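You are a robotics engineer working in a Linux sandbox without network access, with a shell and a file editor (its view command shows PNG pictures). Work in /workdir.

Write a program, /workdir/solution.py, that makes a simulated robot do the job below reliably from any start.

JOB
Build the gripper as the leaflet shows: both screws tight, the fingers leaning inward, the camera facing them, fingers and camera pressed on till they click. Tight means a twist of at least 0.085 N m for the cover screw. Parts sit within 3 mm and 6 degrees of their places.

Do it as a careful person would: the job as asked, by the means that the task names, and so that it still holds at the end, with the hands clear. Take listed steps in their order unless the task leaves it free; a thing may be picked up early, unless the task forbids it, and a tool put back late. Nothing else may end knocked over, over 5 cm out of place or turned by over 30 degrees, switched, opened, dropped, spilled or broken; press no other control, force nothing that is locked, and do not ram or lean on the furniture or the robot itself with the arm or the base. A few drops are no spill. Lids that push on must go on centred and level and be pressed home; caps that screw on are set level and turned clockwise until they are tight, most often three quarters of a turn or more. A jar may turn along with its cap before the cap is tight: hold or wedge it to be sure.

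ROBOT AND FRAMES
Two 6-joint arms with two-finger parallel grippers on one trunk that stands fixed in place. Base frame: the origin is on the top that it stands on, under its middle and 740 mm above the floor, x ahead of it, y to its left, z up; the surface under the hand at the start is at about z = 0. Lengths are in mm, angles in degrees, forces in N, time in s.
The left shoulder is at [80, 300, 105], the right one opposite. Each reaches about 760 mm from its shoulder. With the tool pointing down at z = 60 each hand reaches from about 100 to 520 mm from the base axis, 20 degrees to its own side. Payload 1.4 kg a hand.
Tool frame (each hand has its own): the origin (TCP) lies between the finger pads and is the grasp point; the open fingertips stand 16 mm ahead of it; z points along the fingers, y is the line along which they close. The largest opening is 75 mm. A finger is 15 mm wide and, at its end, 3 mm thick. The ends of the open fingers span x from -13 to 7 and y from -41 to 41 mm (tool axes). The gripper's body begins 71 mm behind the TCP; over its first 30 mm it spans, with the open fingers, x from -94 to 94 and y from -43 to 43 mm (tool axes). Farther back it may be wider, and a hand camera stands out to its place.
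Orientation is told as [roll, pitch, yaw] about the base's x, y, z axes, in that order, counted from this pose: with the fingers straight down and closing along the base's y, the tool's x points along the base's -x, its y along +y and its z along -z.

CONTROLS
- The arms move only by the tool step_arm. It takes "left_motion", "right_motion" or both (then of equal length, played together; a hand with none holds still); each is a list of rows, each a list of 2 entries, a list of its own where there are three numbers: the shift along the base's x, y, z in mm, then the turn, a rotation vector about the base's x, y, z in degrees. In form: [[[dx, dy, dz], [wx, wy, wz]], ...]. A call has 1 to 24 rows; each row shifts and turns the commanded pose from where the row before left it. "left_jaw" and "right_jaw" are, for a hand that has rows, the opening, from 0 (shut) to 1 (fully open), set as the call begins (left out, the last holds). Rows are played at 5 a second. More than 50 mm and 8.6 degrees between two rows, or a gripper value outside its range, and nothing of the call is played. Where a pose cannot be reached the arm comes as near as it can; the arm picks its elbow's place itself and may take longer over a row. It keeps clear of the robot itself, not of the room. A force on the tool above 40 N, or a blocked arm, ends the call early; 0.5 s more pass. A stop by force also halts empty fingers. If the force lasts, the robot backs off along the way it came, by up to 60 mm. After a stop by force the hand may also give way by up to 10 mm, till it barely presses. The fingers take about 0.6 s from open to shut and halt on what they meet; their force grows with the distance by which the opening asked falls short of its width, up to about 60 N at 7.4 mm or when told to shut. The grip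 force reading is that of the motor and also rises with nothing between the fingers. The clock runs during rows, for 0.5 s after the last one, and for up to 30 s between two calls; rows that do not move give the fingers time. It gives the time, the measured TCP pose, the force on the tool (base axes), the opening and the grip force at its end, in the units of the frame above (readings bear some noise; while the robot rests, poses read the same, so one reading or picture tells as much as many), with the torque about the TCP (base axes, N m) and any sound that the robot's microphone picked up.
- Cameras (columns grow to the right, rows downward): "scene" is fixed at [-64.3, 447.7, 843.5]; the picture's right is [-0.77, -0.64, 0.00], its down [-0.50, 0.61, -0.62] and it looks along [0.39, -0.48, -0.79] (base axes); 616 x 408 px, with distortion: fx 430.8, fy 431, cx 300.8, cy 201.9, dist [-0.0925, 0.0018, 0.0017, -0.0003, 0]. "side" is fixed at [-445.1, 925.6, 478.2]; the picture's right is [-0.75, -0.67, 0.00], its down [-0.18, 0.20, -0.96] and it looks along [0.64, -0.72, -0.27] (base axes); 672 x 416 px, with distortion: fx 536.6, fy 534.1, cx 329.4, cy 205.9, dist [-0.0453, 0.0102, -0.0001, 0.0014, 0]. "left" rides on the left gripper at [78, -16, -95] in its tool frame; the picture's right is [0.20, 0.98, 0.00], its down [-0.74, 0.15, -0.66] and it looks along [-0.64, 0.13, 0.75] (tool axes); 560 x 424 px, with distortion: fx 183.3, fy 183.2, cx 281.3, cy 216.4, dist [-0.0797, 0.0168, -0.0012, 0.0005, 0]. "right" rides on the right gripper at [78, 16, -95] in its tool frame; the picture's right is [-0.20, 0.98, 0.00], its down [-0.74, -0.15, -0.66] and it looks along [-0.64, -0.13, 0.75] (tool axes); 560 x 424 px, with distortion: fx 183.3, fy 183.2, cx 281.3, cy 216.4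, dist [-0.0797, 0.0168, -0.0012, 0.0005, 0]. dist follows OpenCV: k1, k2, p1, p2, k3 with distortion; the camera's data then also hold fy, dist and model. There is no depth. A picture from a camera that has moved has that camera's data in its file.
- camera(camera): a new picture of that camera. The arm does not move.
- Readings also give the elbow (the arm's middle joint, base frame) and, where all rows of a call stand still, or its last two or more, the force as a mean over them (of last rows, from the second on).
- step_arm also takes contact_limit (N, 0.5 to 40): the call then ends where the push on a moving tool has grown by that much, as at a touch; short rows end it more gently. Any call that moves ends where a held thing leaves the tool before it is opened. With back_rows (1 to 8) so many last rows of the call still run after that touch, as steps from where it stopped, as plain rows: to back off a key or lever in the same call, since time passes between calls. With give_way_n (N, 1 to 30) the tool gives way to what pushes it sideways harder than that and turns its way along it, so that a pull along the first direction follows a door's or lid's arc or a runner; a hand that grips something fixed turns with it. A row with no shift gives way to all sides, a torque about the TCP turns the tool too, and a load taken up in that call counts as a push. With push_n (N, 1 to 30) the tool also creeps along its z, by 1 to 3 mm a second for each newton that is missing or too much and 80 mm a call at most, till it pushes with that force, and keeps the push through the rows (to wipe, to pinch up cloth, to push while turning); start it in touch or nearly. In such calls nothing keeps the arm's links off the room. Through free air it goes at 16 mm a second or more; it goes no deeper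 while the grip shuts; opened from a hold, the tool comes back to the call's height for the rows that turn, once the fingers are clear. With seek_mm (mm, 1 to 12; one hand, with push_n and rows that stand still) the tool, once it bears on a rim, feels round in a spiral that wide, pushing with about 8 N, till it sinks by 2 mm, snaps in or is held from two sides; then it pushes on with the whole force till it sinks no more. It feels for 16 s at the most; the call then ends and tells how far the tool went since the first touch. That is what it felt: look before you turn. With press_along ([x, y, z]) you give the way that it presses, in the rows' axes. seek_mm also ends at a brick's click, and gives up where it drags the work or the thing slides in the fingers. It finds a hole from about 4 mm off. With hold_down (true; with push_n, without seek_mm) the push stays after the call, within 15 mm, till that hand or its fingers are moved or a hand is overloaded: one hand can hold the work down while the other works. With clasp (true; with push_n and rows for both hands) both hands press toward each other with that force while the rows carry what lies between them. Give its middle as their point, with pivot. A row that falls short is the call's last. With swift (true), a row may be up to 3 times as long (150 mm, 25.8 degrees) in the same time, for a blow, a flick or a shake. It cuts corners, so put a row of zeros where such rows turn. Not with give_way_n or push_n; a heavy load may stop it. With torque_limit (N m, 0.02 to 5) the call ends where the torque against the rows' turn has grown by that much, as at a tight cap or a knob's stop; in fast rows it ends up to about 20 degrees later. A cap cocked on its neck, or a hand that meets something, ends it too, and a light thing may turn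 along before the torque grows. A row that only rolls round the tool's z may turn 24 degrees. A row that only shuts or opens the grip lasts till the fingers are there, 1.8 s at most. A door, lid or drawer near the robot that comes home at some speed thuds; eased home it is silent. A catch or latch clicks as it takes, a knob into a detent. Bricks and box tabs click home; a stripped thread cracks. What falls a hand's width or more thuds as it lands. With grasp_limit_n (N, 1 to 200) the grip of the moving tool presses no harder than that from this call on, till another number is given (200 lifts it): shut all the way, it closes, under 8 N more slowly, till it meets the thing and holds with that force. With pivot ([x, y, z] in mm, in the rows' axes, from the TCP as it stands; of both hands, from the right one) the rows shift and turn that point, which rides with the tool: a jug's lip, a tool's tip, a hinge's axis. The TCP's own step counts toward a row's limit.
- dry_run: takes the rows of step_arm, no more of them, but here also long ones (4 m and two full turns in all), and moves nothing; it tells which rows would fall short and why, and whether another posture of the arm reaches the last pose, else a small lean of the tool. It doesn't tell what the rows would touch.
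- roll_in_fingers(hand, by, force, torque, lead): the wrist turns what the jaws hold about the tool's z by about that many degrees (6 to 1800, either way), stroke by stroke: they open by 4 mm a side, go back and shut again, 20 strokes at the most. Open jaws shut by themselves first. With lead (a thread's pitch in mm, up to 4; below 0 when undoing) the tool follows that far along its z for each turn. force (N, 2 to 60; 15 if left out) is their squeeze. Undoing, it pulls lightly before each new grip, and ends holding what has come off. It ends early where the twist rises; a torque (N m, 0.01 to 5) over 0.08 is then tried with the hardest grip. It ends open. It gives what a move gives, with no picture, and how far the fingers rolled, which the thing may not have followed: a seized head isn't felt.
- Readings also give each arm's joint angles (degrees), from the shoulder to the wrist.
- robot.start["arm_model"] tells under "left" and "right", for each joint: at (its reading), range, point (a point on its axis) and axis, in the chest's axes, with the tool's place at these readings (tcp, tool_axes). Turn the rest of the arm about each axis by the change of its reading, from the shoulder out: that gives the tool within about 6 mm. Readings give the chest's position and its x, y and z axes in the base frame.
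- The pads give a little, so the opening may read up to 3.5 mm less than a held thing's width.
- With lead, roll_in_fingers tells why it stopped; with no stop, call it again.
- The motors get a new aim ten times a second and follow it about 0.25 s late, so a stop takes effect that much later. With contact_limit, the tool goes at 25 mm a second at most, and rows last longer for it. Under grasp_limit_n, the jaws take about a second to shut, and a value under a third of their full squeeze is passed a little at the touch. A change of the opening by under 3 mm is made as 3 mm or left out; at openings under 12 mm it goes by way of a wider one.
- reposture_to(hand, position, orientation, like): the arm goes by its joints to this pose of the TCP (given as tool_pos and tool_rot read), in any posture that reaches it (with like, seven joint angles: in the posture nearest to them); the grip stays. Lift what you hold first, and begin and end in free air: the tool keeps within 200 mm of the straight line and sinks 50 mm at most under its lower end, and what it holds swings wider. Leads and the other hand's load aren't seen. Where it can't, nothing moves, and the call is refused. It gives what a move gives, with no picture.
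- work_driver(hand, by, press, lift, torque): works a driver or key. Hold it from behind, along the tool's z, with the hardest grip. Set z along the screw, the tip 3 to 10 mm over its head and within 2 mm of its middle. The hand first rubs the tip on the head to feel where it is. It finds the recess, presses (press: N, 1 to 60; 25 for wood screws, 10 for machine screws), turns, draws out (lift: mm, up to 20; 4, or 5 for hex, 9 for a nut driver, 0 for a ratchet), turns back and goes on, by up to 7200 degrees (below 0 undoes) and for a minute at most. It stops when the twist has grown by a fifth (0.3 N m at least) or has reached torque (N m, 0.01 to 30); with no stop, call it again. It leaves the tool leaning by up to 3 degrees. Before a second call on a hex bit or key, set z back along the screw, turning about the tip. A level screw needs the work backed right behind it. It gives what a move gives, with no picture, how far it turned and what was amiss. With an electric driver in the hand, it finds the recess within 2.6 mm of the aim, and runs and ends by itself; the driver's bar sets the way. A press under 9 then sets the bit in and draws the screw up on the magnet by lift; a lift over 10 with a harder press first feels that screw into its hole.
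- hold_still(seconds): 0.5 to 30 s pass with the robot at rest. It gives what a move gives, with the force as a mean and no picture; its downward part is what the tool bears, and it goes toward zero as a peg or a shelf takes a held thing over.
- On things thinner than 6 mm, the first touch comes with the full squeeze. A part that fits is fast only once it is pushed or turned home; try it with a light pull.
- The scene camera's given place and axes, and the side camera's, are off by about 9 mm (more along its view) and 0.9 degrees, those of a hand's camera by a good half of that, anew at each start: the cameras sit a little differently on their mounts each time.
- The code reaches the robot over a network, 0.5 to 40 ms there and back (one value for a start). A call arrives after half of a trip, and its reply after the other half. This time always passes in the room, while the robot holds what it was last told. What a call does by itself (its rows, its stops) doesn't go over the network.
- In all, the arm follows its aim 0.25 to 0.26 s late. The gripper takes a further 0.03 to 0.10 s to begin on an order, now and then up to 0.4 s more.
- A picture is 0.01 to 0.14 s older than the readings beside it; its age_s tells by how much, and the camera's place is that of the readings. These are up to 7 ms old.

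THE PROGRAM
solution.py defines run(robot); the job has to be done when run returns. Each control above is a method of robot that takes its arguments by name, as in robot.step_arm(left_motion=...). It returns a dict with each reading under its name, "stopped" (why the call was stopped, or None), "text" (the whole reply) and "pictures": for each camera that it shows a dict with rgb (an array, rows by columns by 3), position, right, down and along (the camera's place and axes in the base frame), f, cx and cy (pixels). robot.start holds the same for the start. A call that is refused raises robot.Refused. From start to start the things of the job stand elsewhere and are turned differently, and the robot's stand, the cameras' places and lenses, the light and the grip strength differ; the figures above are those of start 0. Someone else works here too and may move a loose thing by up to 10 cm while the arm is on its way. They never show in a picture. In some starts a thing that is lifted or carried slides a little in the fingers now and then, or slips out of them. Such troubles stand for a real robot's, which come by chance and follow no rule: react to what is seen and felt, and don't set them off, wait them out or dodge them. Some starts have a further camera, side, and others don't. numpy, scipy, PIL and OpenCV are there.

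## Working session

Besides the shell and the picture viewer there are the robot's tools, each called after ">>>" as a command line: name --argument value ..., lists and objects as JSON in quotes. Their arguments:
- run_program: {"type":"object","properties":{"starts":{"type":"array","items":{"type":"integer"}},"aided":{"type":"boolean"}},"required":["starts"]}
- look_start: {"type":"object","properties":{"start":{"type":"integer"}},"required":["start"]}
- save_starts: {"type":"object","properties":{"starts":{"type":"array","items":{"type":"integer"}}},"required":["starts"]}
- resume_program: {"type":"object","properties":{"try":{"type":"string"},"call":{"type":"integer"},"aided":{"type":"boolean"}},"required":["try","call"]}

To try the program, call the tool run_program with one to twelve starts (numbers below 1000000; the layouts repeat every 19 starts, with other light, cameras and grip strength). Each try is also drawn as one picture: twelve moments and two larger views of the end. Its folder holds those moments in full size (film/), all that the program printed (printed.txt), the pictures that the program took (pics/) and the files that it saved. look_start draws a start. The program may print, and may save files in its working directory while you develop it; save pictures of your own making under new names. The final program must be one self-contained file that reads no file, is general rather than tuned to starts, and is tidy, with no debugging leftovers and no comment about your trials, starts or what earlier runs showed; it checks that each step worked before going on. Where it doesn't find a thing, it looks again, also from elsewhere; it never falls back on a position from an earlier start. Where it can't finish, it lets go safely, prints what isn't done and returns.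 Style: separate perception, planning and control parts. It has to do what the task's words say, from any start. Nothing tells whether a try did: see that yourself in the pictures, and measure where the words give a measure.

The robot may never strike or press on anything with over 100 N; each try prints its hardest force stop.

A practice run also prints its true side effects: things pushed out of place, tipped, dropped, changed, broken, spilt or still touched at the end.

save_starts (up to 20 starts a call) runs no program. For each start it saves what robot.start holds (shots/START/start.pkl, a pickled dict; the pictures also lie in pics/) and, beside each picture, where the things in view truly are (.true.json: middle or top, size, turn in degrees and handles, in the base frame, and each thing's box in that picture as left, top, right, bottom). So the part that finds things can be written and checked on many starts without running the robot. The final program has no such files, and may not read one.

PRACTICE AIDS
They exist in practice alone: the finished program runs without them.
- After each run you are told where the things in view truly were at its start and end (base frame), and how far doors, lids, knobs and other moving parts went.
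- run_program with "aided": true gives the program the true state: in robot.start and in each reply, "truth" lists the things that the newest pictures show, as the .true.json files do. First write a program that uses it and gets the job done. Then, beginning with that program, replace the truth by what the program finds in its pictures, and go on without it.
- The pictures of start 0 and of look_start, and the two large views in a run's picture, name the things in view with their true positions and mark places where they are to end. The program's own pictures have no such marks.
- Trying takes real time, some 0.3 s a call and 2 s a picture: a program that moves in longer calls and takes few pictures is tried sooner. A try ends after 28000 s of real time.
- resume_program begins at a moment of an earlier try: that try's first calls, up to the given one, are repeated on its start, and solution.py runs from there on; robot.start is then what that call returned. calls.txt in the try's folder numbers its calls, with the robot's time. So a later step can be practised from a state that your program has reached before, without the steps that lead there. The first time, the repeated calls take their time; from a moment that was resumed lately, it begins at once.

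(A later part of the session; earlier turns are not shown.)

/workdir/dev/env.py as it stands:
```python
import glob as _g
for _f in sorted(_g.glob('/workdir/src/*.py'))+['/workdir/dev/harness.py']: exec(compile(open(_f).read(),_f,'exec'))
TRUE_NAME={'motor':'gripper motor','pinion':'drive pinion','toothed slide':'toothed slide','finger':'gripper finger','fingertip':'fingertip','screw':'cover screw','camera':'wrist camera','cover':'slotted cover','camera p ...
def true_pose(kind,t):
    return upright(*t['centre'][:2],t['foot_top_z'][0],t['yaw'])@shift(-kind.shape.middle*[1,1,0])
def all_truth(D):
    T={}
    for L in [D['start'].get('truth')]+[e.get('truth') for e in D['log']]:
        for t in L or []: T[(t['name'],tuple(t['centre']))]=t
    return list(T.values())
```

```bash
cd /workdir; cat src/c_parts.py src/e_vision.py
```

```text
# ----------------------------------------------------------------------------
# The parts
# ----------------------------------------------------------------------------

WOOD, DARK, PALE, BLUE, TEAL, GOLD, ORANGE, RED, BLACK = range(9)
TRAY, RIM, LID = 52.05, 62.55, 66.5
FORWARD = frame(rot([90, 0, 0]))


def chamfered(length, width, bottom, top, chamfer, at=(0, 0), radius=0.0):
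    outline = oblong(length, width, radius, at)
    return [ring(outline, bottom), ring(outline, top - chamfer),
            ring(oblong(length - 2 * chamfer, width - 2 * chamfer, 0.6 * radius, at), top)]


def eared_outline():
    body, ear = oblong(124, 63, 4), oblong(22, 80, 5.7)
    return np.vstack([body[:4], [[11, 31.5]], ear[:8], [[-11, 31.5]], body[4:12],
                      [[-11, -31.5]], ear[8:], [[11, -31.5]], body[12:]])


def housing_shape():
    shape = Shape().prism(oblong(159.1, 121.2, at=(0, 9.05)), 0, 8, paint=PALE, mute=(0,))
    for x, y in itertools.product((70, -70), (60.05, -41.95)):
        shape.prism(disc(8.5, (x, y), 12), 8, 12, kind="boss", paint=DARK, soft=(1,))
    shape.prism(eared_outline(), 20.1, RIM, paint=PALE)
    shape.prism(oblong(111, 47.8), TRAY, RIM, kind="pocket", paint=PALE, soft=(0,))
    shape.prism(oblong(40.55, 24.6), 25, TRAY, kind="pocket", paint=PALE, mute=(0,))
    for k in (1, -1):
        shape.prism(disc(6.3, (0, 32 * k), 12), RIM - 10, RIM, kind="pocket", paint=PALE, mute=(0,))
        shape.prism(disc(4.1, (50 * k, 27.5 * k), 8), RIM, RIM + 3.3, kind="boss", paint=PALE, soft=(0, 1))
    shape.prism(oblong(22.15, 18.25, at=(0, 53)), 20.1, TRAY, paint=PALE)
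    shape.prism(oblong(14.3, 8.35, at=(0, 53)), 30, TRAY, kind="pocket", paint=PALE, mute=(0,))
    return shape.finish(2.5)


def motor_shape():
    shape = Shape().prism(oblong(40, 24.2, 1.5), 0, 27, paint=DARK)
    shape.prism(disc(14.2), 27, 28.2, kind="boss", paint=PALE, soft=(0,))
    shape.loft(chamfered(6.1, 6.1, 28.2, 38, 1.25), kind="boss", paint=PALE, soft=(1,))
    return shape.finish(1.2)


def pinion_shape():
    tooth = np.array([[9.55, -1.42], [12, -1.46], [14, -0.55], [14, 0.55], [12, 1.46], [9.55, 1.42]])
    outline = np.vstack([tooth @ rot([0, 0, 30 * k])[:2, :2].T for k in range(12)])
    return Shape().prism(outline, 0, 8.9, paint=GOLD).prism(oblong(6.4, 6.4), 0, 8.9, kind="bore", paint=GOLD).finish(1)


def rack_shape():
    """Its origin lies under the peg."""
    outline = [[-54, -23.5], [8, -23.5], [8, 8.05], [-8, 8.05], [-8, -14.45]]
    for x in -14 - 2 * np.pi * np.arange(7):
        outline += [[x + 2.3, -14.45], [x + 0.67, -10.03], [x - 0.67, -10.03], [max(x - 2.3, -54), -14.45]]
    shape = Shape().prism(outline, 0, 9.9, paint=BLUE)
    return shape.loft(chamfered(10, 12, 9.9, 28, 1.5), kind="boss", paint=BLUE, soft=(1,)).finish(1.2)


def cover_shape():
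    shape = Shape().prism(eared_outline(), 0, 3.9, paint=PALE)
    for k in (1, -1):
        for outline in (disc(6.7, (0, 32 * k), 12), disc(4.7, (50 * k, 27.5 * k), 10), oblong(30.9, 13, at=(36 * k, 0))):
            shape.prism(outline, 0, 3.9, kind="bore", paint=PALE)
    knob = [ring(disc(d, sides=24), z) for d, z in ((21.9, 3.9), (21.9, 14.6), (20, 16))]
    return shape.loft(knob, kind="boss", paint=PALE, soft=(0, 1, 2)).finish(2)


def screw_shape():
    """A little slimmer than it is, as blur makes a black thing look."""
    shape = Shape().loft([ring(disc(d), z) for d, z in ((4.3, 0.2), (5.2, 0.8), (5.2, 12))], paint=BLACK, soft=(0, 1, 2))
    shape.loft([ring(disc(d), z) for d, z in ((9.5, 12), (9.5, 17.3), (8.6, 17.8))], paint=BLACK, soft=(1, 2))
    return shape.prism(disc(5.2), 15, 17.8, kind="pocket", paint=BLACK, mute=(0,), soft=(1,)).finish(0.8)


def finger_shape():
    """Its origin lies under its socket, and it leans toward -x."""
    foot = oblong(20, 22.1)
    shape = Shape().loft([ring(foot, 0), ring(foot, 18.1), ring(oblong(10, 16, at=(-19, 0)), 46.5)], paint=DARK)
    shape.prism(oblong(6, 10, at=(-19, 0)), 46.5, 60, kind="boss", paint=DARK)
    return shape.socket(10.3, 12.3, 12.5, DARK).finish(1.2)


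def tip_shape():
    shape = Shape().loft(chamfered(14, 18, 0, 23, 2, radius=2), paint=ORANGE, soft=(1, 2))
    return shape.socket(6.3, 10.3, 14, ORANGE).finish(1)


def post_shape():
    return Shape().loft([ring(oblong(11.6, 5.6), 0), *chamfered(14, 8, 1.2, 85, 1.2)], paint=PALE, soft=(1, 2)).finish(1.5)


def camera_shape():
    """Its lens looks along -y."""
    shape = Shape().loft(chamfered(42, 24, 0, 34, 1.5, radius=3), paint=TEAL, soft=(1, 2)).socket(14.3, 8.3, 10, TEAL)
    return shape.prism(disc(17.6, (0, 20.2)), 12, 20, kind="boss", paint=DARK, soft=(1,), pose=FORWARD).finish(1.2)


def holder_shape():
    return Shape().prism(oblong(170, 60), 0, 26, paint=PALE).finish(3)


def key_shape():
    """Only its handle."""
    return Shape().prism(oblong(16, 56), 92, 106, paint=RED).finish(2)


def box(length, width, bottom, top, at=(0, 0)):
    return np.array([[at[0] - length / 2, at[1] - width / 2, bottom], [at[0] + length / 2, at[1] + width / 2, top]])


@dataclass(eq=False)
class Kind:
    """A sort of thing. It looks the same when turned by period, and also upside down if it flips.

    How such a thing lies is told by its "up": the direction in its own axes that points upward.
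    """
    name: str
    shape: Shape
    colour: int
    period: float
    boxes: list
    count: int = 1
    flips: bool = False

    @cached_property
    def likenesses(self):
        """The motions after which it looks and fits the same."""
        turns = np.array([upright(0, 0, 0, turn) for turn in np.arange(0, 360, self.period or 15)])
        return np.vstack([turns, turns @ turned_about(self.shape.middle, [180, 0, 0])]) if self.flips else turns

    def alignment(self, pose, other):
        """The likeness that turns a pose most nearly as the other is turned."""
        return self.likenesses[((pose @ self.likenesses) * other)[:, :3, :3].sum((1, 2)).argmax()]

    def unlike(self, pose, other):
        """The angle between two of its poses, as far as it shows."""
        return norm(rotvec((inv(other) @ pose @ self.alignment(pose, other))[:3, :3]))

    def apart(self, ups, up):
        """The angles between some ways to lie and another, as far as they show."""
        return angle_between(np.expand_dims(ups, -2), self.likenesses[:, :3, :3] @ up).min(-1)

    def lying(self, up):
        """Its pose on a level surface, with its middle over the origin."""
        axes = levelling(up)
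        return frame(axes, [*-(axes @ self.shape.middle)[:2], -(self.shape.hull @ axes[2]).min()])

    @cached_property
    def centre(self):
        """Its centre of gravity."""
        return np.average(np.mean(self.boxes, 1), 0, [np.prod(high - low) for low, high in self.boxes])

    def toppled(self, ups):
        """How it comes to rest on a level surface, let go in each of these ways."""
        levers = self.centre - self.shape.hull
        for step in np.geomspace(0.06, 0.004, 500):
            lever = levers[(ups @ levers.T).argmax(1)]
            ups = unit(ups - step * unit(lever - ups * (lever * ups).sum(1, keepdims=True)))
        return -self.shape.facets[(ups @ self.shape.facets.T).argmin(1)]

    @cached_property
    def rests(self):
        """The ways in which it is likely to lie, the upright one first."""
        ends, counts = np.unique(self.toppled(directions(1000)), axis=0, return_counts=True)
        rests = [EZ]
        for up in ends[np.argsort(-counts)]:
            if counts[self.apart(ends, up) < 12].sum() > 15 and self.apart(rests, up).min() > 12:
                rests.append(up)
        return rests


PLATE = [box(159, 121, 0, 8, (0, 9))] + [box(8.5, 8.5, 8, 12, at) for at in itertools.product((70, -70), (60, -42))]
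HOUSING = Kind("housing", housing_shape(), PALE, 360,
               PLATE + [box(22, 18, 20, TRAY, (0, 53)), box(124, 63, 8, TRAY)]
               + [box(124, 7.6, TRAY, RIM, (0, 27.7 * k)) for k in (1, -1)]
               + [box(6.5, 63, TRAY, RIM, (58.75 * k, 0)) for k in (1, -1)]
               + [box(22, 9, 20, RIM, (0, 35.5 * k)) for k in (1, -1)]
               + [box(4, 4, RIM, RIM + 3.3, (50 * k, 27.5 * k)) for k in (1, -1)])
HOLDER = Kind("tool holder", holder_shape(), PALE, 180, [box(170, 60, 0, 26)])
MOTOR = Kind("motor", motor_shape(), DARK, 180, [box(40, 24, 0, 27), box(6, 6, 27, 38)])
PINION = Kind("pinion", pinion_shape(), GOLD, 90, [box(28, 14, 0, 9), box(14, 28, 0, 9), box(23, 23, 0, 9)], flips=True)
RACK = Kind("toothed slide", rack_shape(), BLUE, 360,
            [box(62, 13.5, 0, 10, (-23, -16.75)), box(16, 31.5, 0, 10, (0, -7.75)), box(10, 12, 10, 28)], 2)
COVER = Kind("cover", cover_shape(), PALE, 180, [box(124, 63, 0, 4), box(22, 80, 0, 4), box(20, 20, 4, 16)])
SCREW = Kind("screw", screw_shape(), BLACK, 0, [box(5, 5, 0, 12), box(9, 9, 12, 18)], 2)
FINGER = Kind("finger", finger_shape(), DARK, 360,
              [box(20, 22, 0, 20), box(23, 21.5, 20, 29, (-4, 0)), box(20, 20, 29, 38, (-10.5, 0)),
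               box(17, 18, 38, 46.5, (-16, 0)), box(6, 10, 46.5, 60, (-19, 0))], 2)
TIP = Kind("fingertip", tip_shape(), ORANGE, 180, [box(14, 18, 0, 23)], 2)
POST = Kind("camera post", post_shape(), PALE, 180, [box(14, 8, 0, 85)], flips=True)
CAMERA = Kind("camera", camera_shape(), TEAL, 360, [box(42, 24, 0, 34), box(17, 8, 11.5, 29, (0, -16))])
KEY = Kind("key", key_shape(), RED, 180, [box(20, 60, 88, 108), box(8, 8, 22, 88)])


JAW_PROFILE = np.array([[15.5, -4.3, 0, 2.75], [0.5, -17.9, 0, 5.3], [-11.3, -28.9, 0.8, 7.5],
                        [-31.5, -47.5, 2.1, 15.8], [-50.5, -67.6, 3.5, 24], [-64, -94, 3.5, 25], [-74, -94, 3.5, 25]])
JAW_FRONT = 6.6


def jaw_shape(side):
    """The robot's own finger on that side of the tool, the jaws being shut."""
    rings = [ring((np.array([[JAW_FRONT, inner], [JAW_FRONT, outer], [rear, outer], [rear, inner]]) * [1, side])[::side], z)
             for z, rear, inner, outer in JAW_PROFILE[::-1]]
    return Shape().loft(rings[2:], paint=DARK, mute=(0, 1, 2, 3)).loft(rings[:3], kind="cover").finish(1.5)


JAWS = {side: jaw_shape(side) for side in (1, -1)}
PALM = Shape().prism(oblong(102, 90, at=(-44, 0)), -100, -56).prism(disc(64, (-44, 0), 8), -200, -100).finish(50)


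# ----------------------------------------------------------------------------
# Perception: pictures, and shapes laid over them
# ----------------------------------------------------------------------------

def ramp(value, zero, one):
    return np.clip((value - zero) / (one - zero), 0, 1)


def sample(image, pixels):
    flat = pixels.reshape(-1, 2).astype(np.float32)
    rows = np.pad(flat, ((0, -len(flat) % 1000 or 1000), (0, 0))).reshape(-1, 1000, 2)
    values = cv2.remap(image, rows, None, cv2.INTER_LINEAR, borderMode=cv2.BORDER_REPLICATE)
    return values.reshape((-1,) + image.shape[2:])[:len(flat)].reshape(pixels.shape[:-1] + image.shape[2:])


class Picture:
    """One picture of a hand camera, with the postures and openings that go with it."""

    def __init__(self, data, hand, postures, openings):
        self.hand, self.postures, self.openings = hand, postures, openings
        self.rgb = data["rgb"].astype(np.float32)
        self.size = np.array(self.rgb.shape[1::-1])
        self.focal, self.centre = np.array([data["f"], data["fy"]]), np.array([data["cx"], data["cy"]])
        self.distortion = data["dist"]
        self.eye = None
        self.view = None
        self._maps = {}

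    def project(self, points):
        depth = np.maximum(points[..., 2], 1e-3)
        x, y = np.clip(points[..., 0] / depth, -3, 3), np.clip(points[..., 1] / depth, -3, 3)
        k1, k2, p1, p2, k3 = self.distortion
        r2 = x * x + y * y
        gain = 1 + r2 * (k1 + r2 * (k2 + r2 * k3))
        return self.centre + self.focal * np.stack([x * gain + 2 * p1 * x * y + p2 * (r2 + 2 * x * x),
                                                    y * gain + 2 * p2 * x * y + p1 * (r2 + 2 * y * y)], -1)

    def shows(self, points, border=4):
        pixels = self.project(points)
        return (points[..., 2] > 15) & ((pixels > border) & (pixels < self.size - 1 - border)).all(-1)

    def colour(self, colour):
        """How much each pixel looks like that colour; the hand's own body tells what grey is."""
        if colour not in self._maps:
            smooth = cv2.GaussianBlur(self.rgb, (0, 0), 0.7)
            logs = np.log(smooth + 10)
            height, width = logs.shape[:2]
            body = slice(int(0.91 * height), height - 3), slice(int(0.42 * width), int(0.58 * width))
            red, blue = (c - np.median(c[body]) for c in (logs[..., 0] - logs[..., 1], logs[..., 2] - logs[..., 1]))
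            warmth, tint = 1.96 * red - 3.11 * blue, np.abs(0.85 * red + 0.53 * blue)
            wood = ramp(warmth, 0.45, 0.7) * ramp(warmth, 1.9, 1.6) * ramp(tint, 0.1, 0.06)
            level = smooth[..., 1] / np.median(smooth[..., 1][wood > 0.5] if wood.max() > 0.5 else 140)
            wood *= ramp(level, 0.25, 0.35)
            grey = (1 - wood) * ramp(warmth, 1.2, 0.9) * ramp(warmth, -1.0, -0.6) * ramp(tint, 0.22, 0.14)
            maps = {WOOD: wood, DARK: grey * ramp(level, 0.95, 0.7), PALE: grey * ramp(level, 0.35, 0.55),
                    BLUE: ramp(blue, 0.15, 0.3) * ramp(red, -0.05, -0.15),
                    TEAL: ramp(red, -0.15, -0.35) * ramp(blue + 0.2 * red, 0.15, 0.05),
                    GOLD: ramp(blue, -0.36, -0.5) * ramp(red + 0.3 * blue, 0.25, 0.15),
                    ORANGE: ramp(red, 0.3, 0.45) * ramp(blue, -0.2, -0.32) * ramp(red + 0.3 * blue, 0.15, 0.25),
                    RED: ramp(red, 0.3, 0.5) * ramp(blue, -0.32, -0.2)}
            plain = ramp(np.hypot(red, blue), 0.4, 0.3)
            maps[BLACK] = plain * ramp(level + 0.25 * wood, 0.75, 0.5)
            maps[DARK] = np.maximum(maps[DARK], plain * ramp(level, 0.4, 0.3))
            self._maps.update({name: value.astype(np.float32) for name, value in maps.items()})
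        return self._maps[colour]

    def slopes(self):
        """The squared colour gradients xx, xy and yy."""
        if "slopes" not in self._maps:
            smooth = cv2.GaussianBlur(self.rgb, (0, 0), 0.9)
            gx, gy = cv2.Sobel(smooth, -1, 1, 0) / 8, cv2.Sobel(smooth, -1, 0, 1) / 8
            self._maps["slopes"] = np.dstack([(gx * gx).sum(2), (gx * gy).sum(2), (gy * gy).sum(2)])
        return self._maps["slopes"]

    def own_hand(self):
        """The jaws and the palm, each with its pose as this camera sees it."""
        half = self.openings[self.hand] / 2
        return [(jaw, self.eye @ shift([0, side * half, 0])) for side, jaw in JAWS.items()] + [(PALM, self.eye)]

    def clear(self):
        """Where the hand does not stand in the way."""
        if "clear" not in self._maps:
            covered = np.zeros(self.rgb.shape[:2], np.uint8)
            steps = np.linspace(0, 1, 6)[:, None, None, None]
            for shape, pose in self.own_hand():
                corners = apply(pose, shape.corners)
                rims = corners + steps * (np.roll(corners, -1, axis=1) - corners)
                for rim in self.project(rims).transpose(1, 2, 0, 3).reshape(len(corners), -1, 2):
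                    cv2.fillPoly(covered, [np.clip(rim, -4000, 4000).astype(np.int32)], 1)
            self._maps["clear"] = 1 - cv2.dilate(covered, np.ones((7, 7))).astype(np.float32)
        return self._maps["clear"]

    def silhouettes(self, things, margin):
        """The pixels that things on the table take up."""
        covered = np.zeros(self.rgb.shape[:2], np.uint8)
        for thing in things:
            for low, high in thing.kind.boxes:
                corners = apply(self.view @ thing.pose, list(itertools.product(*zip(low - margin, high + margin))))
                if corners[:, 2].min() > 20:
                    cv2.fillConvexPoly(covered, cv2.convexHull(self.project(corners).astype(np.int32)), 1)
        return covered


class Outline:
    """The edges of a shape that a picture should show, the shape being posed in the camera's axes."""

    def __init__(self, picture, shape, pose, others=(), most=None):
        self.picture, self.shape = picture, shape
        eye = inv(pose)[:3, 3]
        toward = eye - shape.point
        first, second = (toward * shape.first).sum(1) > 0, (toward * shape.second).sum(1) > 0
        k = np.flatnonzero((first != second) | (first & shape.crease))
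        stride = 1 if most is None else len(k) // most + 1
        k = k[::stride]
        k = k[picture.shows(apply(pose, shape.point[k]))]
        k = k[~shape.hides(eye, shape.point[k])]
        self.possible = max(len(k), 1)
        for other, its_pose in others:
            k = k[~other.hides(inv(its_pose)[:3, 3], apply(inv(its_pose) @ pose, shape.point[k]), spare=1.2)]
        self.index, self.rim = k, (first != second)[k]
        self.point, self.paint = shape.point[k], shape.paint[k]
        self.outward = (shape.first + shape.second)[k]
        self.share = stride * shape.length[k] * np.where(shape.soft[k] & ~self.rim, 0.15, 1)
        self.place(pose)

    def place(self, pose):
        self.pose = pose
        self.pixel = self.picture.project(apply(pose, self.point))
        along = self.flow(self.shape.tangent[self.index])
        self.normal = unit(along[:, ::-1] * [-1, 1])
        self.normal *= np.where((self.flow(self.outward) * self.normal).sum(1) < 0, -1, 1)[:, None]
        self.weight = norm(along, axis=1) * self.share

    def flow(self, motion):
        """Pixels moved for a motion of the points, given in the shape's axes."""
        return (self.picture.project(apply(self.pose, self.point + 0.05 * motion)) - self.pixel) / 0.05

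    def gradient(self):
        """How a small motion of the shape moves each edge across itself."""
        by_shift = np.stack([(self.flow(axis) * self.normal).sum(1) for axis in np.eye(3)], 1)
        return np.c_[by_shift, np.radians(np.cross(self.point, by_shift))]

    def bias(self):
        """The covariance of what blur and shading may feign: a small shape's distance and tilt above all."""
        middle = np.average(self.point, 0, self.weight)
        extent = np.average(((self.pixel - np.average(self.pixel, 0, self.weight)) ** 2).sum(1), 0, self.weight) + 10
        ray = middle - inv(self.pose)[:3, 3]
        along = np.outer(ray, ray)
        bias = np.zeros((6, 6))
        bias[:3, :3] = along * (20 / extent) ** 2 + np.eye(3) * (ray @ ray) * (0.15 / self.picture.focal[0]) ** 2
        bias[3:, 3:] = (np.eye(3) - along / (ray @ ray)) * (500 / extent) ** 2 + np.eye(3) * 50 / extent
        return adjoint(shift(middle)) @ bias @ adjoint(shift(middle)).T

    def edge_score(self, moved=0.0):
        xx, xy, yy = np.moveaxis(sample(self.picture.slopes(), self.pixel + moved), -1, 0)
        nx, ny = self.normal.T
        across = np.maximum(xx * nx * nx + 2 * xy * nx * ny + yy * ny * ny, 0)
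        across, lengthwise = np.sqrt(across), np.sqrt(np.maximum(xx + yy - across, 0))
        return ((across - lengthwise) / (across + lengthwise + 8)) @ self.weight / (self.weight.sum() + 5)

    def colour_score(self, moved=0.0, gap=1.5, contrast=1.0):
        """The mean of the right colour just inside the rim, less that just outside."""
        total = np.zeros(np.shape(moved)[:-2])
        for paint in np.unique(self.paint[self.rim]):
            k = self.rim & (self.paint == paint)
            pixels, colour = (self.pixel + moved)[..., k, :], self.picture.colour(paint)
            inside, outside = (sample(colour, pixels + side * gap * self.normal[k]) for side in (-1, 1))
            total = total + (inside - contrast * outside) @ self.weight[k]
        return total / (self.weight[self.rim].sum() + 5)

    def find_edges(self, reach):
        """Distance in pixels to the likeliest edge near each point, and its sharpness."""
        steps = np.arange(-reach - 1, reach + 1.01, 0.5)
        line = self.pixel[:, None] + steps[:, None] * self.normal[:, None]
        beside = 0.7 * (self.normal[:, ::-1] * [1, -1])[:, None]
        profile = sum(cv2.remap(self.picture.rgb, (line + k * beside).astype(np.float32), None, cv2.INTER_CUBIC,
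                                borderMode=cv2.BORDER_REPLICATE) for k in (-1, 0, 1)) / 3
        slope = norm(profile[:, 2:] - profile[:, :-2], axis=2) / np.sqrt(3)
        before, middle, after = slope[:, :-2], slope[:, 1:-1], slope[:, 2:]
        steps = steps[2:-2]
        merit = ((middle >= before) & (middle > after)) * np.sqrt(middle) * np.exp(-(steps / reach) ** 2)
        best = np.arange(len(merit)), merit.argmax(1)
        a, b, c = before[best], middle[best], after[best]
        offset = steps[best[1]] + 0.25 * (a - c) / np.minimum(a - 2 * b + c, -1e-6)
        return np.clip(offset, -reach, reach), (merit[best] > 0) * b * b / (b * b + 36)


@dataclass
class Fit:
    """A shape fitted to a picture: its pose, what the edges tell about it, and how well they agree."""
    pose: np.ndarray
    information: np.ndarray
    pull: np.ndarray
    agreement: float
    score: float
    length: float
    bare: float

    @property
    def merit(self):
        return self.agreement * self.score

    @property
    def quality(self):
        """From 0.95 on, the picture can be taken to show the shape there."""
        return self.agreement + min(self.score, 0.45)


EDGE_WEIGHT = 3.0


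def best_shift(outline, reach):
    """The pose, moved across the view by up to reach pixels, that suits the picture best."""
    pose = outline.pose
    centre = apply(pose, outline.point).mean(0)
    first = unit(np.cross(EY, centre))
    ways = np.array([first, np.cross(unit(centre), first)]) @ pose[:3, :3]
    flows = np.array([outline.flow(way) for way in ways])
    scale = norm(flows, axis=2).mean(1)
    steps = np.linspace(-reach, reach, 2 * int(min(reach, 14)) + 1)
    grid = np.stack(np.meshgrid(steps, steps), -1).reshape(-1, 2)
    moved = np.tensordot(grid / scale, flows, 1)
    score = outline.edge_score(moved) + 0.5 * outline.colour_score(moved) - 0.04 * (grid ** 2).sum(1) / reach ** 2
    return pose @ shift(grid[score.argmax()] / scale @ ways)


def fit_shape(picture, shape, expected, doubt, others=(), start=None):
    """Lays a shape on the edges of a picture; doubt is the covariance of its expected pose."""
    pose = expected if start is None else start
    outline = Outline(picture, shape, pose, others, most=250)
    if outline.weight.sum() < 15:
        return None
    slope = outline.gradient()
    reach = 3 * np.sqrt(np.percentile(((slope @ doubt) * slope).sum(1), 75))
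    if reach > 2:
        pose = best_shift(outline, min(reach, 28))
    stiffness = np.linalg.inv(doubt + 1e-6 * np.eye(6))
    reaches = [5, 4, 3] * int(reach > 6) + [3, 2.5] * int(reach > 2) + [2, 2, 1.5, 1.5]
    for turn, reach in enumerate(reaches):
        if turn % 3 == 0:
            outline = Outline(picture, shape, pose, others)
            if outline.weight.sum() < 15:
                return None
        outline.place(pose)
        offset, sharpness = outline.find_edges(reach)
        slope, step, away = outline.gradient(), np.zeros(6), as_step(inv(expected) @ pose)
        for _ in range(4):
            miss = offset - slope @ step
            weight = EDGE_WEIGHT * outline.weight * sharpness / (1 + (miss / (0.3 * reach)) ** 2) ** 2
            information = (slope * weight[:, None]).T @ slope
            step = np.linalg.solve(information + stiffness, slope.T @ (weight * offset) - stiffness @ away)
        pose = pose @ nudge(step)
    miss = offset - slope @ step
    outline.place(pose)
    length = outline.weight.sum()
    agreement = (outline.weight * ramp(sharpness, 0.05, 0.3) * ramp(np.abs(miss), 0.8, 0.4)).sum() / length
    score = outline.edge_score() + 0.5 * outline.colour_score()
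    trust = np.linalg.inv(np.eye(6) * (1 + weight.sum() / 600) + information @ outline.bias())
    return Fit(pose, trust @ information, trust @ slope.T @ (weight * miss), agreement, score, length,
               len(outline.index) / outline.possible)
```

```bash
cd /workdir; cat src/d_arm.py | sed -n 90,155p; cat dev/rp.py; cat dev/t53.py; cat dev/t50.py; cat runs/045_start202/printed.txt
```

```text
    return np.c_[np.linspace(a, b, count), np.full(count, radius)]


def jaw_balls():
    """Balls that fill the finger on the tool's +y side when the jaws are shut."""
    balls = []
    for z in (14, 11, 7, 2, -4, -12, -21, -32, -44, -58):
        rear, inner, outer = (np.interp(-z, -JAW_PROFILE[:, 0], column) for column in JAW_PROFILE.T[1:])
        r, y = (outer - inner) / 2, (outer + inner) / 2
        balls.append(line_of_balls([JAW_FRONT - 0.85 * r, y, z], [rear + r, y, z], r, max(4.5, 1.7 * r)))
    return np.vstack(balls + [[[-86, 13, -66, 13], [-3, 13, -64, 12]]])


JAW_BALLS = jaw_balls()


def hand_balls(opening, lens):
    """Balls that fill the hand; those far from the fingertips are grown by a margin."""
    jaw = JAW_BALLS + [0, opening / 2, 0, 0]
    lens = lens + [8, 0, -9]
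    balls = np.vstack([line_of_balls([x, -36, -85], [x, 36, -85], 17, 30) for x in (-12, -45, -78)]
                      + [line_of_balls([-44, 0, -115], [-44, 0, -175], 31, 35), [[-78, 0, -115, 24], [*lens, 20]],
                         line_of_balls(lens, [-15, 0, -122], 8, 16), jaw, jaw * [1, -1, 1, 1]])
    balls[:, 3] += 0.05 * np.maximum(norm(balls[:, [0, 2]] - [0, 15], axis=1) - 12, 0)
    return balls


def part_balls(kind, pose):
    """Balls that fill a held part."""
    balls = []
    for low, high in kind.boxes:
        counts = np.ceil((high - low) / np.clip((high - low).min(), 8, 14)).astype(int)
        cell = (high - low) / counts
        centres = low + cell * (np.array(list(np.ndindex(*counts))) + 0.5)
        balls.append(np.c_[apply(pose, centres), np.full(len(centres), 0.42 * norm(cell))])
    return np.vstack(balls)


def carried(poses, balls):
    """The balls as each of the poses places them."""
    centres = balls[:, :3] @ poses[:, :3, :3].transpose(0, 2, 1) + poses[:, None, :3, 3]
    return np.concatenate([centres, np.broadcast_to(balls[:, 3:], centres.shape[:2] + (1,))], 2)


class Boxes:
    """Obstacles as boxes, each given by a pose and two opposite corners."""

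    def __init__(self, boxes):
        self.into = np.array([inv(pose @ shift(np.add(low, high) / 2)) for pose, low, high in boxes], np.float32)
        self.half = np.array([np.subtract(high, low) / 2 for _, low, high in boxes], np.float32)

    def gap(self, balls):
        """Distance of each ball from the nearest box."""
        centres = balls[..., :3].reshape(-1, 3).astype(np.float32)
        local = (centres @ self.into[:, :3, :3].reshape(-1, 3).T).reshape(len(centres), -1, 3) + self.into[:, :3, 3]
        beyond = np.abs(local) - self.half
        outside = np.maximum(beyond, 0)
        distance = np.sqrt(np.einsum("nbk,nbk->nb", outside, outside)) + np.minimum(beyond.max(2), 0)
        return distance.min(1).reshape(balls.shape[:-1]) - balls[..., 3]


def gap_to_segment(balls, a, b):
    """Distance of balls (postures by balls) from one segment for each posture."""
    span, offset = (b - a)[:, None], balls[..., :3] - a[:, None]
    t = np.clip((offset * span).sum(2) / (span * span).sum(2), 0, 1)
    return norm(offset - t[..., None] * span, axis=2) - balls[..., 3]
from env import *
import pickle
class Fake:
    Refused=Exception
    def __init__(s,start): s.start=start
def surveyed(run,n):
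    start=pickle.load(open(f'/workdir/shots/{n}/start.pkl','rb')); b=Builder(Fake(start)); F=pics_by_call(run); S=b.scene
    for hand in HANDS:
        S.pictures.append(b.rig.picture(hand,start)); S.see_own_hand(S.pictures[-1])
    ks=sorted(F); k=0
    for hand in HANDS:
        while hand in F[ks[k]] and k<24 and ks[k]<=48:
            S.pictures.append(pic_from(b,F[ks[k]],start,75 if 0 else 10)); b.belief.moved(hand,S.pictures[-1].postures[hand]); k+=1
        S.see_own_hand(S.pictures[-1]); print(hand,k,S.locate_housing(hand))
    S.search(HOLDER); S.find_post(S.pictures)
    return b,start,F
def assemble(b,upto):
    b.seats=leaflet(b.scene.housing)
    for s in b.seats[:upto]:
        pose=b.scene.housing.pose@s.nominal@shift([0,0,-THREAD*(s.kind is SCREW)])
        s.thing=b.belief.add(s.kind,pose,spread(1,1,1,1,1,1)); s.thing.fitted=True
from rp import *
start=pickle.load(open('/workdir/shots/202/start.pkl','rb')); b=Builder(Fake(start)); F=pics_by_call('045_start202')
b.scene,b.seats=load('/tmp/s202.pkl'); b.belief=b.rig.belief=b.scene.belief; S=b.scene; B=b.belief; t=S.all(POST)[0]; H=S.housing
ims=[]
def see(k,op,*things):
    P=pic_from(b,F[k],start,op); fs=[S.follow(x,P) for x in things]; return P,[f and (f.agreement,f.score) for f in fs]
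def tilt(P): return rotvec(P[:3,:3]@upright(0,0,0,yaw_of(P))[:3,:3].T)[:2]
B.loosen(t,level_spread(POST,t.pose,2,2,0,0,0,3))
for k,op in ((613,28),(616,20),(618,20),(620,22),(623,20),(626,22),(630,22),(637,22)):
    P,fs=see(k,op,H,t); log(k,fs,t.middle,yaw_of(t.pose),tilt(t.pose),np.sqrt(np.diag(B.cov[t.rows,t.rows]))); ims.append(overlay(b,P,[t],half=60))
B.hand_over(t,'left',P.postures)
holds=[h for h in holds_of(GRIPS[POST]) if h.hand=='left']; hold=min(holds,key=lambda h:norm(as_step(h.pose@t.pose))); log(hold.grip,hold.grip.base[2,3],as_step(hold.pose@t.pose))
B.clamp(t,hold); log(as_step(hold.pose@t.pose),np.sqrt(np.diag(B.cov[t.rows,t.rows])))
for k in (641,643,650,658,666,674,682,690,698,714,738,762,786):
    P,fs=see(k,6.8,*([H,t] if k>641 else [t])); R=inv(H.pose@shift([0,53,52]))@B.located(t,P.postures)[0]
    log(k,fs,as_step(hold.pose@t.pose),'foot',R[:3,3],tilt(R),np.sqrt(np.diag(B.cov[t.rows,t.rows]))); 
    if k<670: ims.append(overlay(b,P,[t,H],half=60))
sheet(ims[-8:],4)
from env import *
import sys
run=sys.argv[1]; calls=list(map(int,sys.argv[2].split(',')))
P=pics_by_call(run); ims=[]
for c in calls:
    im=cv2.imread(P[c])[...,::-1].copy(); im=(255*(im/255)**.75).astype(np.uint8)
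    if len(sys.argv)>3:
        x0,y0,x1,y1=map(int,sys.argv[3].split(',')); im=cv2.resize(im[y0:y1,x0:x1],None,fx=420/(x1-x0),fy=420/(x1-x0),interpolation=cv2.INTER_CUBIC)
    else: im=cv2.resize(im,None,fx=.75,fy=.75,interpolation=cv2.INTER_AREA)
    cv2.putText(im,f"{c} {os.path.basename(P[c])[-9:-4]}",(5,18),0,.6,(255,0,0),2); ims.append(im)
sheet(ims,4)
Done: fit the motor.
Done: fit the pinion.
Done: fit the first slide.
Done: fit the second slide.
Done: fit the cover.
Done: fit the first screw.
Done: tighten the first screw.
Done: fit the second screw.
Done: tighten the second screw.
Done: fit the first finger.
Done: fit the second finger.
Done: fit the first fingertip.
Done: fit the second fingertip.
Trying to fit the camera post: it does not go in.
Trying to fit the camera post: it is stuck fast.
Trying to fit the camera post: it was not between the fingers.
Done: fit the camera post.
Trying to fit the camera: it does not go in.
Trying to fit the camera: it does not click.
Trying to fit the camera: it does not click.
Trying to fit the camera: it does not click.
Trying to fit the camera: it does not click.
Trying to fit the camera: it does not click.
Trying to fit the camera: it does not click.
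Trying to fit the camera: it does not click.
Trying to fit the camera: it does not click.
Trying to fit the camera: the right arm fell short: stopped in row 9 (right hand): the arm was blocked; the commanded pose is now the measured one.
Trying to fit the camera: it does not click.
Trying to fit the camera: it does not click.
Not finished, as all tries to fit the camera have failed. Still to do: fit the camera, centre the slides.
```

```bash
cd /workdir; cat dev/harness.py; cat dev/wrapper_solution.py; ls runs/045_start202 runs/045_start202/film
```

```text
"dev harness: exec'd after the src files"
import pickle,time,os,json,sys
np.set_printoptions(suppress=True,linewidth=170,precision=2)
T0=time.time()
class Spy:
    "counts calls, keeps truth"
    def __init__(s,robot,n=0): s._r=robot; s.wait={}; s.n=n; s.start=robot.start; s.Refused=robot.Refused; s.truth=None; s.all=[(0,robot.start.get('truth') or [])] if robot.start else []
    def __getattr__(s,k):
        f=getattr(s._r,k)
        def g(**a):
            t0=time.time(); r=f(**a); s.n+=1; s.wait[k]=round(s.wait.get(k,0)+time.time()-t0,1)
            odd={k:v for k,v in r.items() if v and not k.startswith(('left_','right_','left joints','right joints','chest','text','truth','time_s','pictures','taken'))}
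            if odd: print('  !',s.n,odd)
            if r.get('truth'):
                s.truth=r['truth']; s.all.append((s.n,r['truth']))
            return r
        return g
def _shared():
    S={k:v for k,v in globals().items() if isinstance(v,(Kind,type)) and k[0].isalpha() and getattr(v,'__module__',None)==Kind.__module__}
    return S
class _P(pickle.Pickler):
    def persistent_id(s,o):
        if isinstance(o,Spy): return 'robot'
        if isinstance(o,(Kind,type)):
            for k,v in s.sh.items():
                if v is o: return k
    def reducer_override(s,o):
        if isinstance(o,Picture):
            d=dict(o.__dict__); d['rgb']=d['rgb'].astype(np.uint8); d['_maps']={}
            return object.__new__,(Picture,),d
        return NotImplemented
class _U(pickle.Unpickler):
    def persistent_load(s,k): return s.robot if k=='robot' else globals()[k]
def _set(self,d): self.__dict__.update(d); self.rgb=self.rgb.astype(np.float32)
Picture.__setstate__=_set
def save(o,name):
    with open(name,'wb') as f: p=_P(f); p.sh=_shared(); p.dump(o)
def load(name,robot=None):
    with open(name,'rb') as f: u=_U(f); u.robot=robot; return u.load()
def checkpoint(b,name):
    n=b.rig.robot.n; b.truths=b.rig.robot.all if name in('survey','stock') else None; save((n,b),f'ck_{name}.pkl'); print(f'== {name}: call {n}, t={b.rig.reading["time_s"]} real {time.time()-T0:.0f} cpu {time.process_time():.0f} wait {b.rig.robot.wait}')
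def resume(robot,path):
    spy=Spy(robot); spy.n,b=load(path,spy)
    b.__dict__.setdefault('lost',[]); b.__dict__.setdefault('misleading',[]); b.planner.__dict__.setdefault('attempts',[])
    for a in b.arms.values(): a.__dict__.setdefault('shut',False)
    if not isinstance(b.lost,list): b.lost=[b.lost]
    if b.seats:
        old={s.name:s.thing for s in b.seats}; b.seats=leaflet(b.scene.all(HOUSING)[0])
        for s in b.seats: s.thing=old.get(s.name)
        if 'todo' in b.__dict__: b.todo={n:f for n,f in b.steps() if n in b.todo}
        else: b.todo={n:f for n,f in b.steps() if not any(n.endswith('the '+d) for d in b.done)}
    return b
def overlay(b,picture,things,centre=None,half=45,size=450,draw=True):
    "zoomed crop with believed outlines"
    B=b.belief; B.aim(picture)
    c=apply(B.seen(things[0],picture)[0],things[0].kind.shape.middle) if centre is None else apply(picture.view,centre)
    uv=picture.project(c); r=half*picture.focal[0]/c[2]; k=size/(2*r)
    M=np.array([[k,0,size/2-k*uv[0]],[0,k,size/2-k*uv[1]]])
    im=cv2.warpAffine((255*(picture.rgb/255)**.7).astype(np.uint8),M,(size,size),flags=cv2.INTER_CUBIC)
    for i,t in enumerate(things if draw else []):
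        o=Outline(picture,t.kind.shape,B.seen(t,picture)[0],b.scene.occluders(picture,t))
        for p in o.pixel@M[:,:2].T+M[:,2]: cv2.circle(im,tuple(np.round(p*8).astype(int)),6,[(255,0,0),(0,255,0),(255,255,0),(255,0,255)][i%4],-1,cv2.LINE_AA,3)
    return im
def sheet(ims,cols,out='/tmp/a.png'):
    h=max(i.shape[0] for i in ims); w=max(i.shape[1] for i in ims); W=np.zeros((-(-len(ims)//cols)*h,cols*w,3),np.uint8)
    for k,i in enumerate(ims): W[k//cols*h:k//cols*h+i.shape[0],k%cols*w:k%cols*w+i.shape[1]]=i
    cv2.imwrite(out,W[...,::-1])
def sd(b,thing,other):
    p,s=b.belief.relative(thing,other,b.rig.postures); return np.sqrt(np.diag(s@b.belief.cov@s.T))
def _f(x):
    if isinstance(x,Grip): return f"G({yaw_of(x.base):.0f},w{x.width},lip{x.lip:.0f})"
    if isinstance(x,(float,np.floating)): return f'{x:.2f}'
    if isinstance(x,np.ndarray): return '['+' '.join(_f(v) for v in x)+']'
    if isinstance(x,(list,tuple)): return '('+','.join(_f(v) for v in x)+')'
    return str(x)
def log(*a): print(*map(_f,a),flush=True)
SNAPS=[]
def snap(b,things,half=None):
    SNAPS.append(overlay(b,b.picture,things,half=half or things[0].kind.shape.radius+15,size=330))
    k=(len(SNAPS)-1)//12; sheet(SNAPS[12*k:],4,f'ov{k}.png')
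def truly(b,kind):
    H=upright(*b.scene.all(HOUSING)[0].pose[:2,3],0,yaw_of(b.scene.all(HOUSING)[0].pose))
    log('truth',[(as_step(inv(H)@true_pose(kind,t))[[0,1,2,5]],{k:v for k,v in t.items() if k not in('name','centre','yaw','size','foot_top_z','box')}) for t in b.rig.robot.truth or [] if t['name']==TRUE_NAME[kind.name]])

def truth_of(b,thing):
    "true minus believed middle (base axes), yaw, tilt true/believed"
    P=b.belief.located(thing,b.rig.postures)[0]; c=apply(P,thing.kind.shape.middle)
    T=[t for t in b.rig.robot.truth or [] if t['name']==TRUE_NAME[thing.kind.name]]
    if not T: return 'T-'
    t=min(T,key=lambda t:norm(np.array(t['centre'])-c)); d=np.array(t['centre'])-c
    dy=wrap(t['yaw']-yaw_of(P),thing.kind.period) if thing.kind.period else 0
    return f"T[{d[0]:.1f} {d[1]:.1f} {d[2]:.1f} y{dy:.0f} t{t['tilt']}/{angle_between(P[:3,2],EZ):.0f}]"
def drive(robot,job,ck=None):
    "run job(b) with the log in a file; print only the gist"
    import contextlib,traceback
    with open('log.txt','w',buffering=1) as f, contextlib.redirect_stdout(f):
        b=resume(robot,ck) if ck else Builder(Spy(robot))
        try: job(b); print('* FINISHED')
        except Exception as e:
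            print('*',repr(e)); traceback.print_exc(file=f)
            try: checkpoint(b,'end')
            except Exception: pass
        b.withdraw()
    L=open('log.txt').read().split('\n'); names=('Trying','drift','The ')
    print('\n'.join([l[:150] for l in L if l.startswith(names+('*',))][:30])); print([l for l in L if l.startswith('==')][-1:])
def pic_from(b,path,start,opening=20):
    "rebuild a Picture from a try's pics folder"
    d=json.load(open(path[:-4]+'.json')); d['rgb']=cv2.imread(path)[...,::-1].copy(); hand='left' if 'left' in os.path.basename(path) else 'right'
    mount=inv(read_pose(start,hand))@camera_pose(start['pictures'][hand]); q=b.belief.chains[hand].solve(camera_pose(d)@inv(mount))[0][0]
    P=Picture(d,hand,{**dict.fromkeys(HANDS,PARKED),hand:q},dict.fromkeys(HANDS,opening)); b.belief.aim(P); return P
def slides_truth(b):
    T=b.rig.robot.truth or []; g=lambda n:[t for t in T if t['name']==n]; out=[]
    for n,d in (('toothed slide',26),('gripper finger',58),('fingertip',34)):
        if len(g(n))==2: out.append((abs(g(n)[0]['centre'][1]-g(n)[1]['centre'][1])-d)/2)
    return out,[wrap(t['yaw'],30) for t in g('drive pinion')]
def pics_by_call(run):
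    import glob
    files=sorted([f for f in glob.glob(f'/workdir/runs/{run}/pics/*.png') if f.endswith(('left.png','right.png')) and not os.path.basename(f).startswith('000_')],key=lambda f:int(os.path.basename(f).split('_')[0]))
    calls=[int(l.split()[0]) for l in open(f'/workdir/runs/{run}/calls.txt') if l.split()[-1]=='camera']
    assert len(files)==len(calls),(len(files),len(calls))
    return dict(zip(calls,files))
import sys; sys.path.insert(0,'/workdir/dev')
from env import *
def run(robot):
    drive(robot,Builder.build)
runs/045_start202:
calls.txt
film
film.png
pics
printed.txt
solution.py

runs/045_start202/film:
00_0s.png
01_50s.png
02_167s.png
03_267s.png
04_429s.png
05_668s.png
06_1028s.png
07_1268s.png
08_1588s.png
09_1962s.png
10_2682s.png
11_2991s.png
```

```bash
cd /workdir; sed -n '600,645p;940,1000p' runs/045_start202/calls.txt | cut -c1-150; python dev/t50.py 045_start202 613,616,618,620,623,626,630,637
```

```text
600 1043.3 s step_arm
601 1043.4 s camera
602 1046.2 s step_arm
603 1050.0 s step_arm
604 1052.3 s step_arm
605 1054.6 s step_arm
606 1056.9 s step_arm
607 1059.2 s step_arm
608 1061.5 s step_arm
609 1063.9 s step_arm
610 1067.6 s step_arm
611 1068.7 s step_arm
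612 1070.8 s step_arm
613 1070.8 s camera
614 1076.0 s step_arm
615 1080.4 s step_arm
616 1080.4 s camera
617 1085.2 s step_arm
618 1085.2 s camera
619 1089.7 s step_arm
620 1089.7 s camera
621 1093.9 s step_arm
622 1098.0 s step_arm
623 1098.0 s camera
624 1102.1 s step_arm
625 1106.5 s step_arm
626 1106.5 s camera
627 1108.5 s step_arm
628 1109.3 s step_arm
629 1110.0 s step_arm
630 1110.0 s camera
631 1110.8 s step_arm
632 1111.5 s step_arm
633 1112.2 s step_arm
634 1112.9 s step_arm
635 1113.6 s step_arm
636 1114.3 s step_arm
637 1114.3 s camera
638 1115.9 s step_arm
639 1118.0 s step_arm
640 1120.1 s step_arm
641 1120.1 s camera
642 1122.8 s step_arm
643 1122.8 s camera
644 1124.2 s step_arm
645 1125.0 s step_arm
940 1606.1 s step_arm
941 1606.1 s camera
942 1606.9 s step_arm
943 1607.8 s step_arm
944 1608.7 s step_arm
945 1609.4 s step_arm
946 1609.4 s camera
947 1612.2 s step_arm
948 1614.3 s step_arm
949 1616.0 s step_arm
950 1617.9 s step_arm
951 1619.7 s step_arm
952 1621.0 s step_arm
953 1623.1 s step_arm
954 1623.1 s camera
955 1627.2 s step_arm
956 1627.2 s camera
957 1628.6 s step_arm
958 1628.6 s camera
959 1629.4 s step_arm
960 1630.1 s step_arm
961 1630.8 s step_arm
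962 1631.5 s step_arm
963 1632.3 s step_arm
964 1633.3 s step_arm
965 1634.0 s step_arm
966 1634.7 s step_arm
967 1634.7 s camera
968 1636.3 s step_arm
969 1638.4 s step_arm
970 1640.5 s step_arm
971 1640.5 s camera
972 1644.7 s step_arm
973 1644.7 s camera
974 1645.6 s step_arm
975 1645.6 s camera
976 1648.5 s step_arm
977 1649.3 s step_arm
978 1650.0 s step_arm
979 1650.8 s step_arm
980 1651.5 s step_arm
981 1651.5 s camera
982 1654.4 s step_arm
983 1655.1 s step_arm
984 1655.8 s step_arm
985 1655.8 s camera
986 1658.8 s step_arm
987 1659.5 s step_arm
988 1660.2 s step_arm
989 1660.2 s camera
990 1663.1 s step_arm
991 1663.8 s step_arm
992 1664.5 s step_arm
993 1665.2 s step_arm
994 1666.0 s step_arm
995 1666.0 s camera
996 1668.9 s step_arm
997 1669.6 s step_arm
998 1670.3 s step_arm
999 1671.0 s step_arm
1000 1671.0 s camera
```

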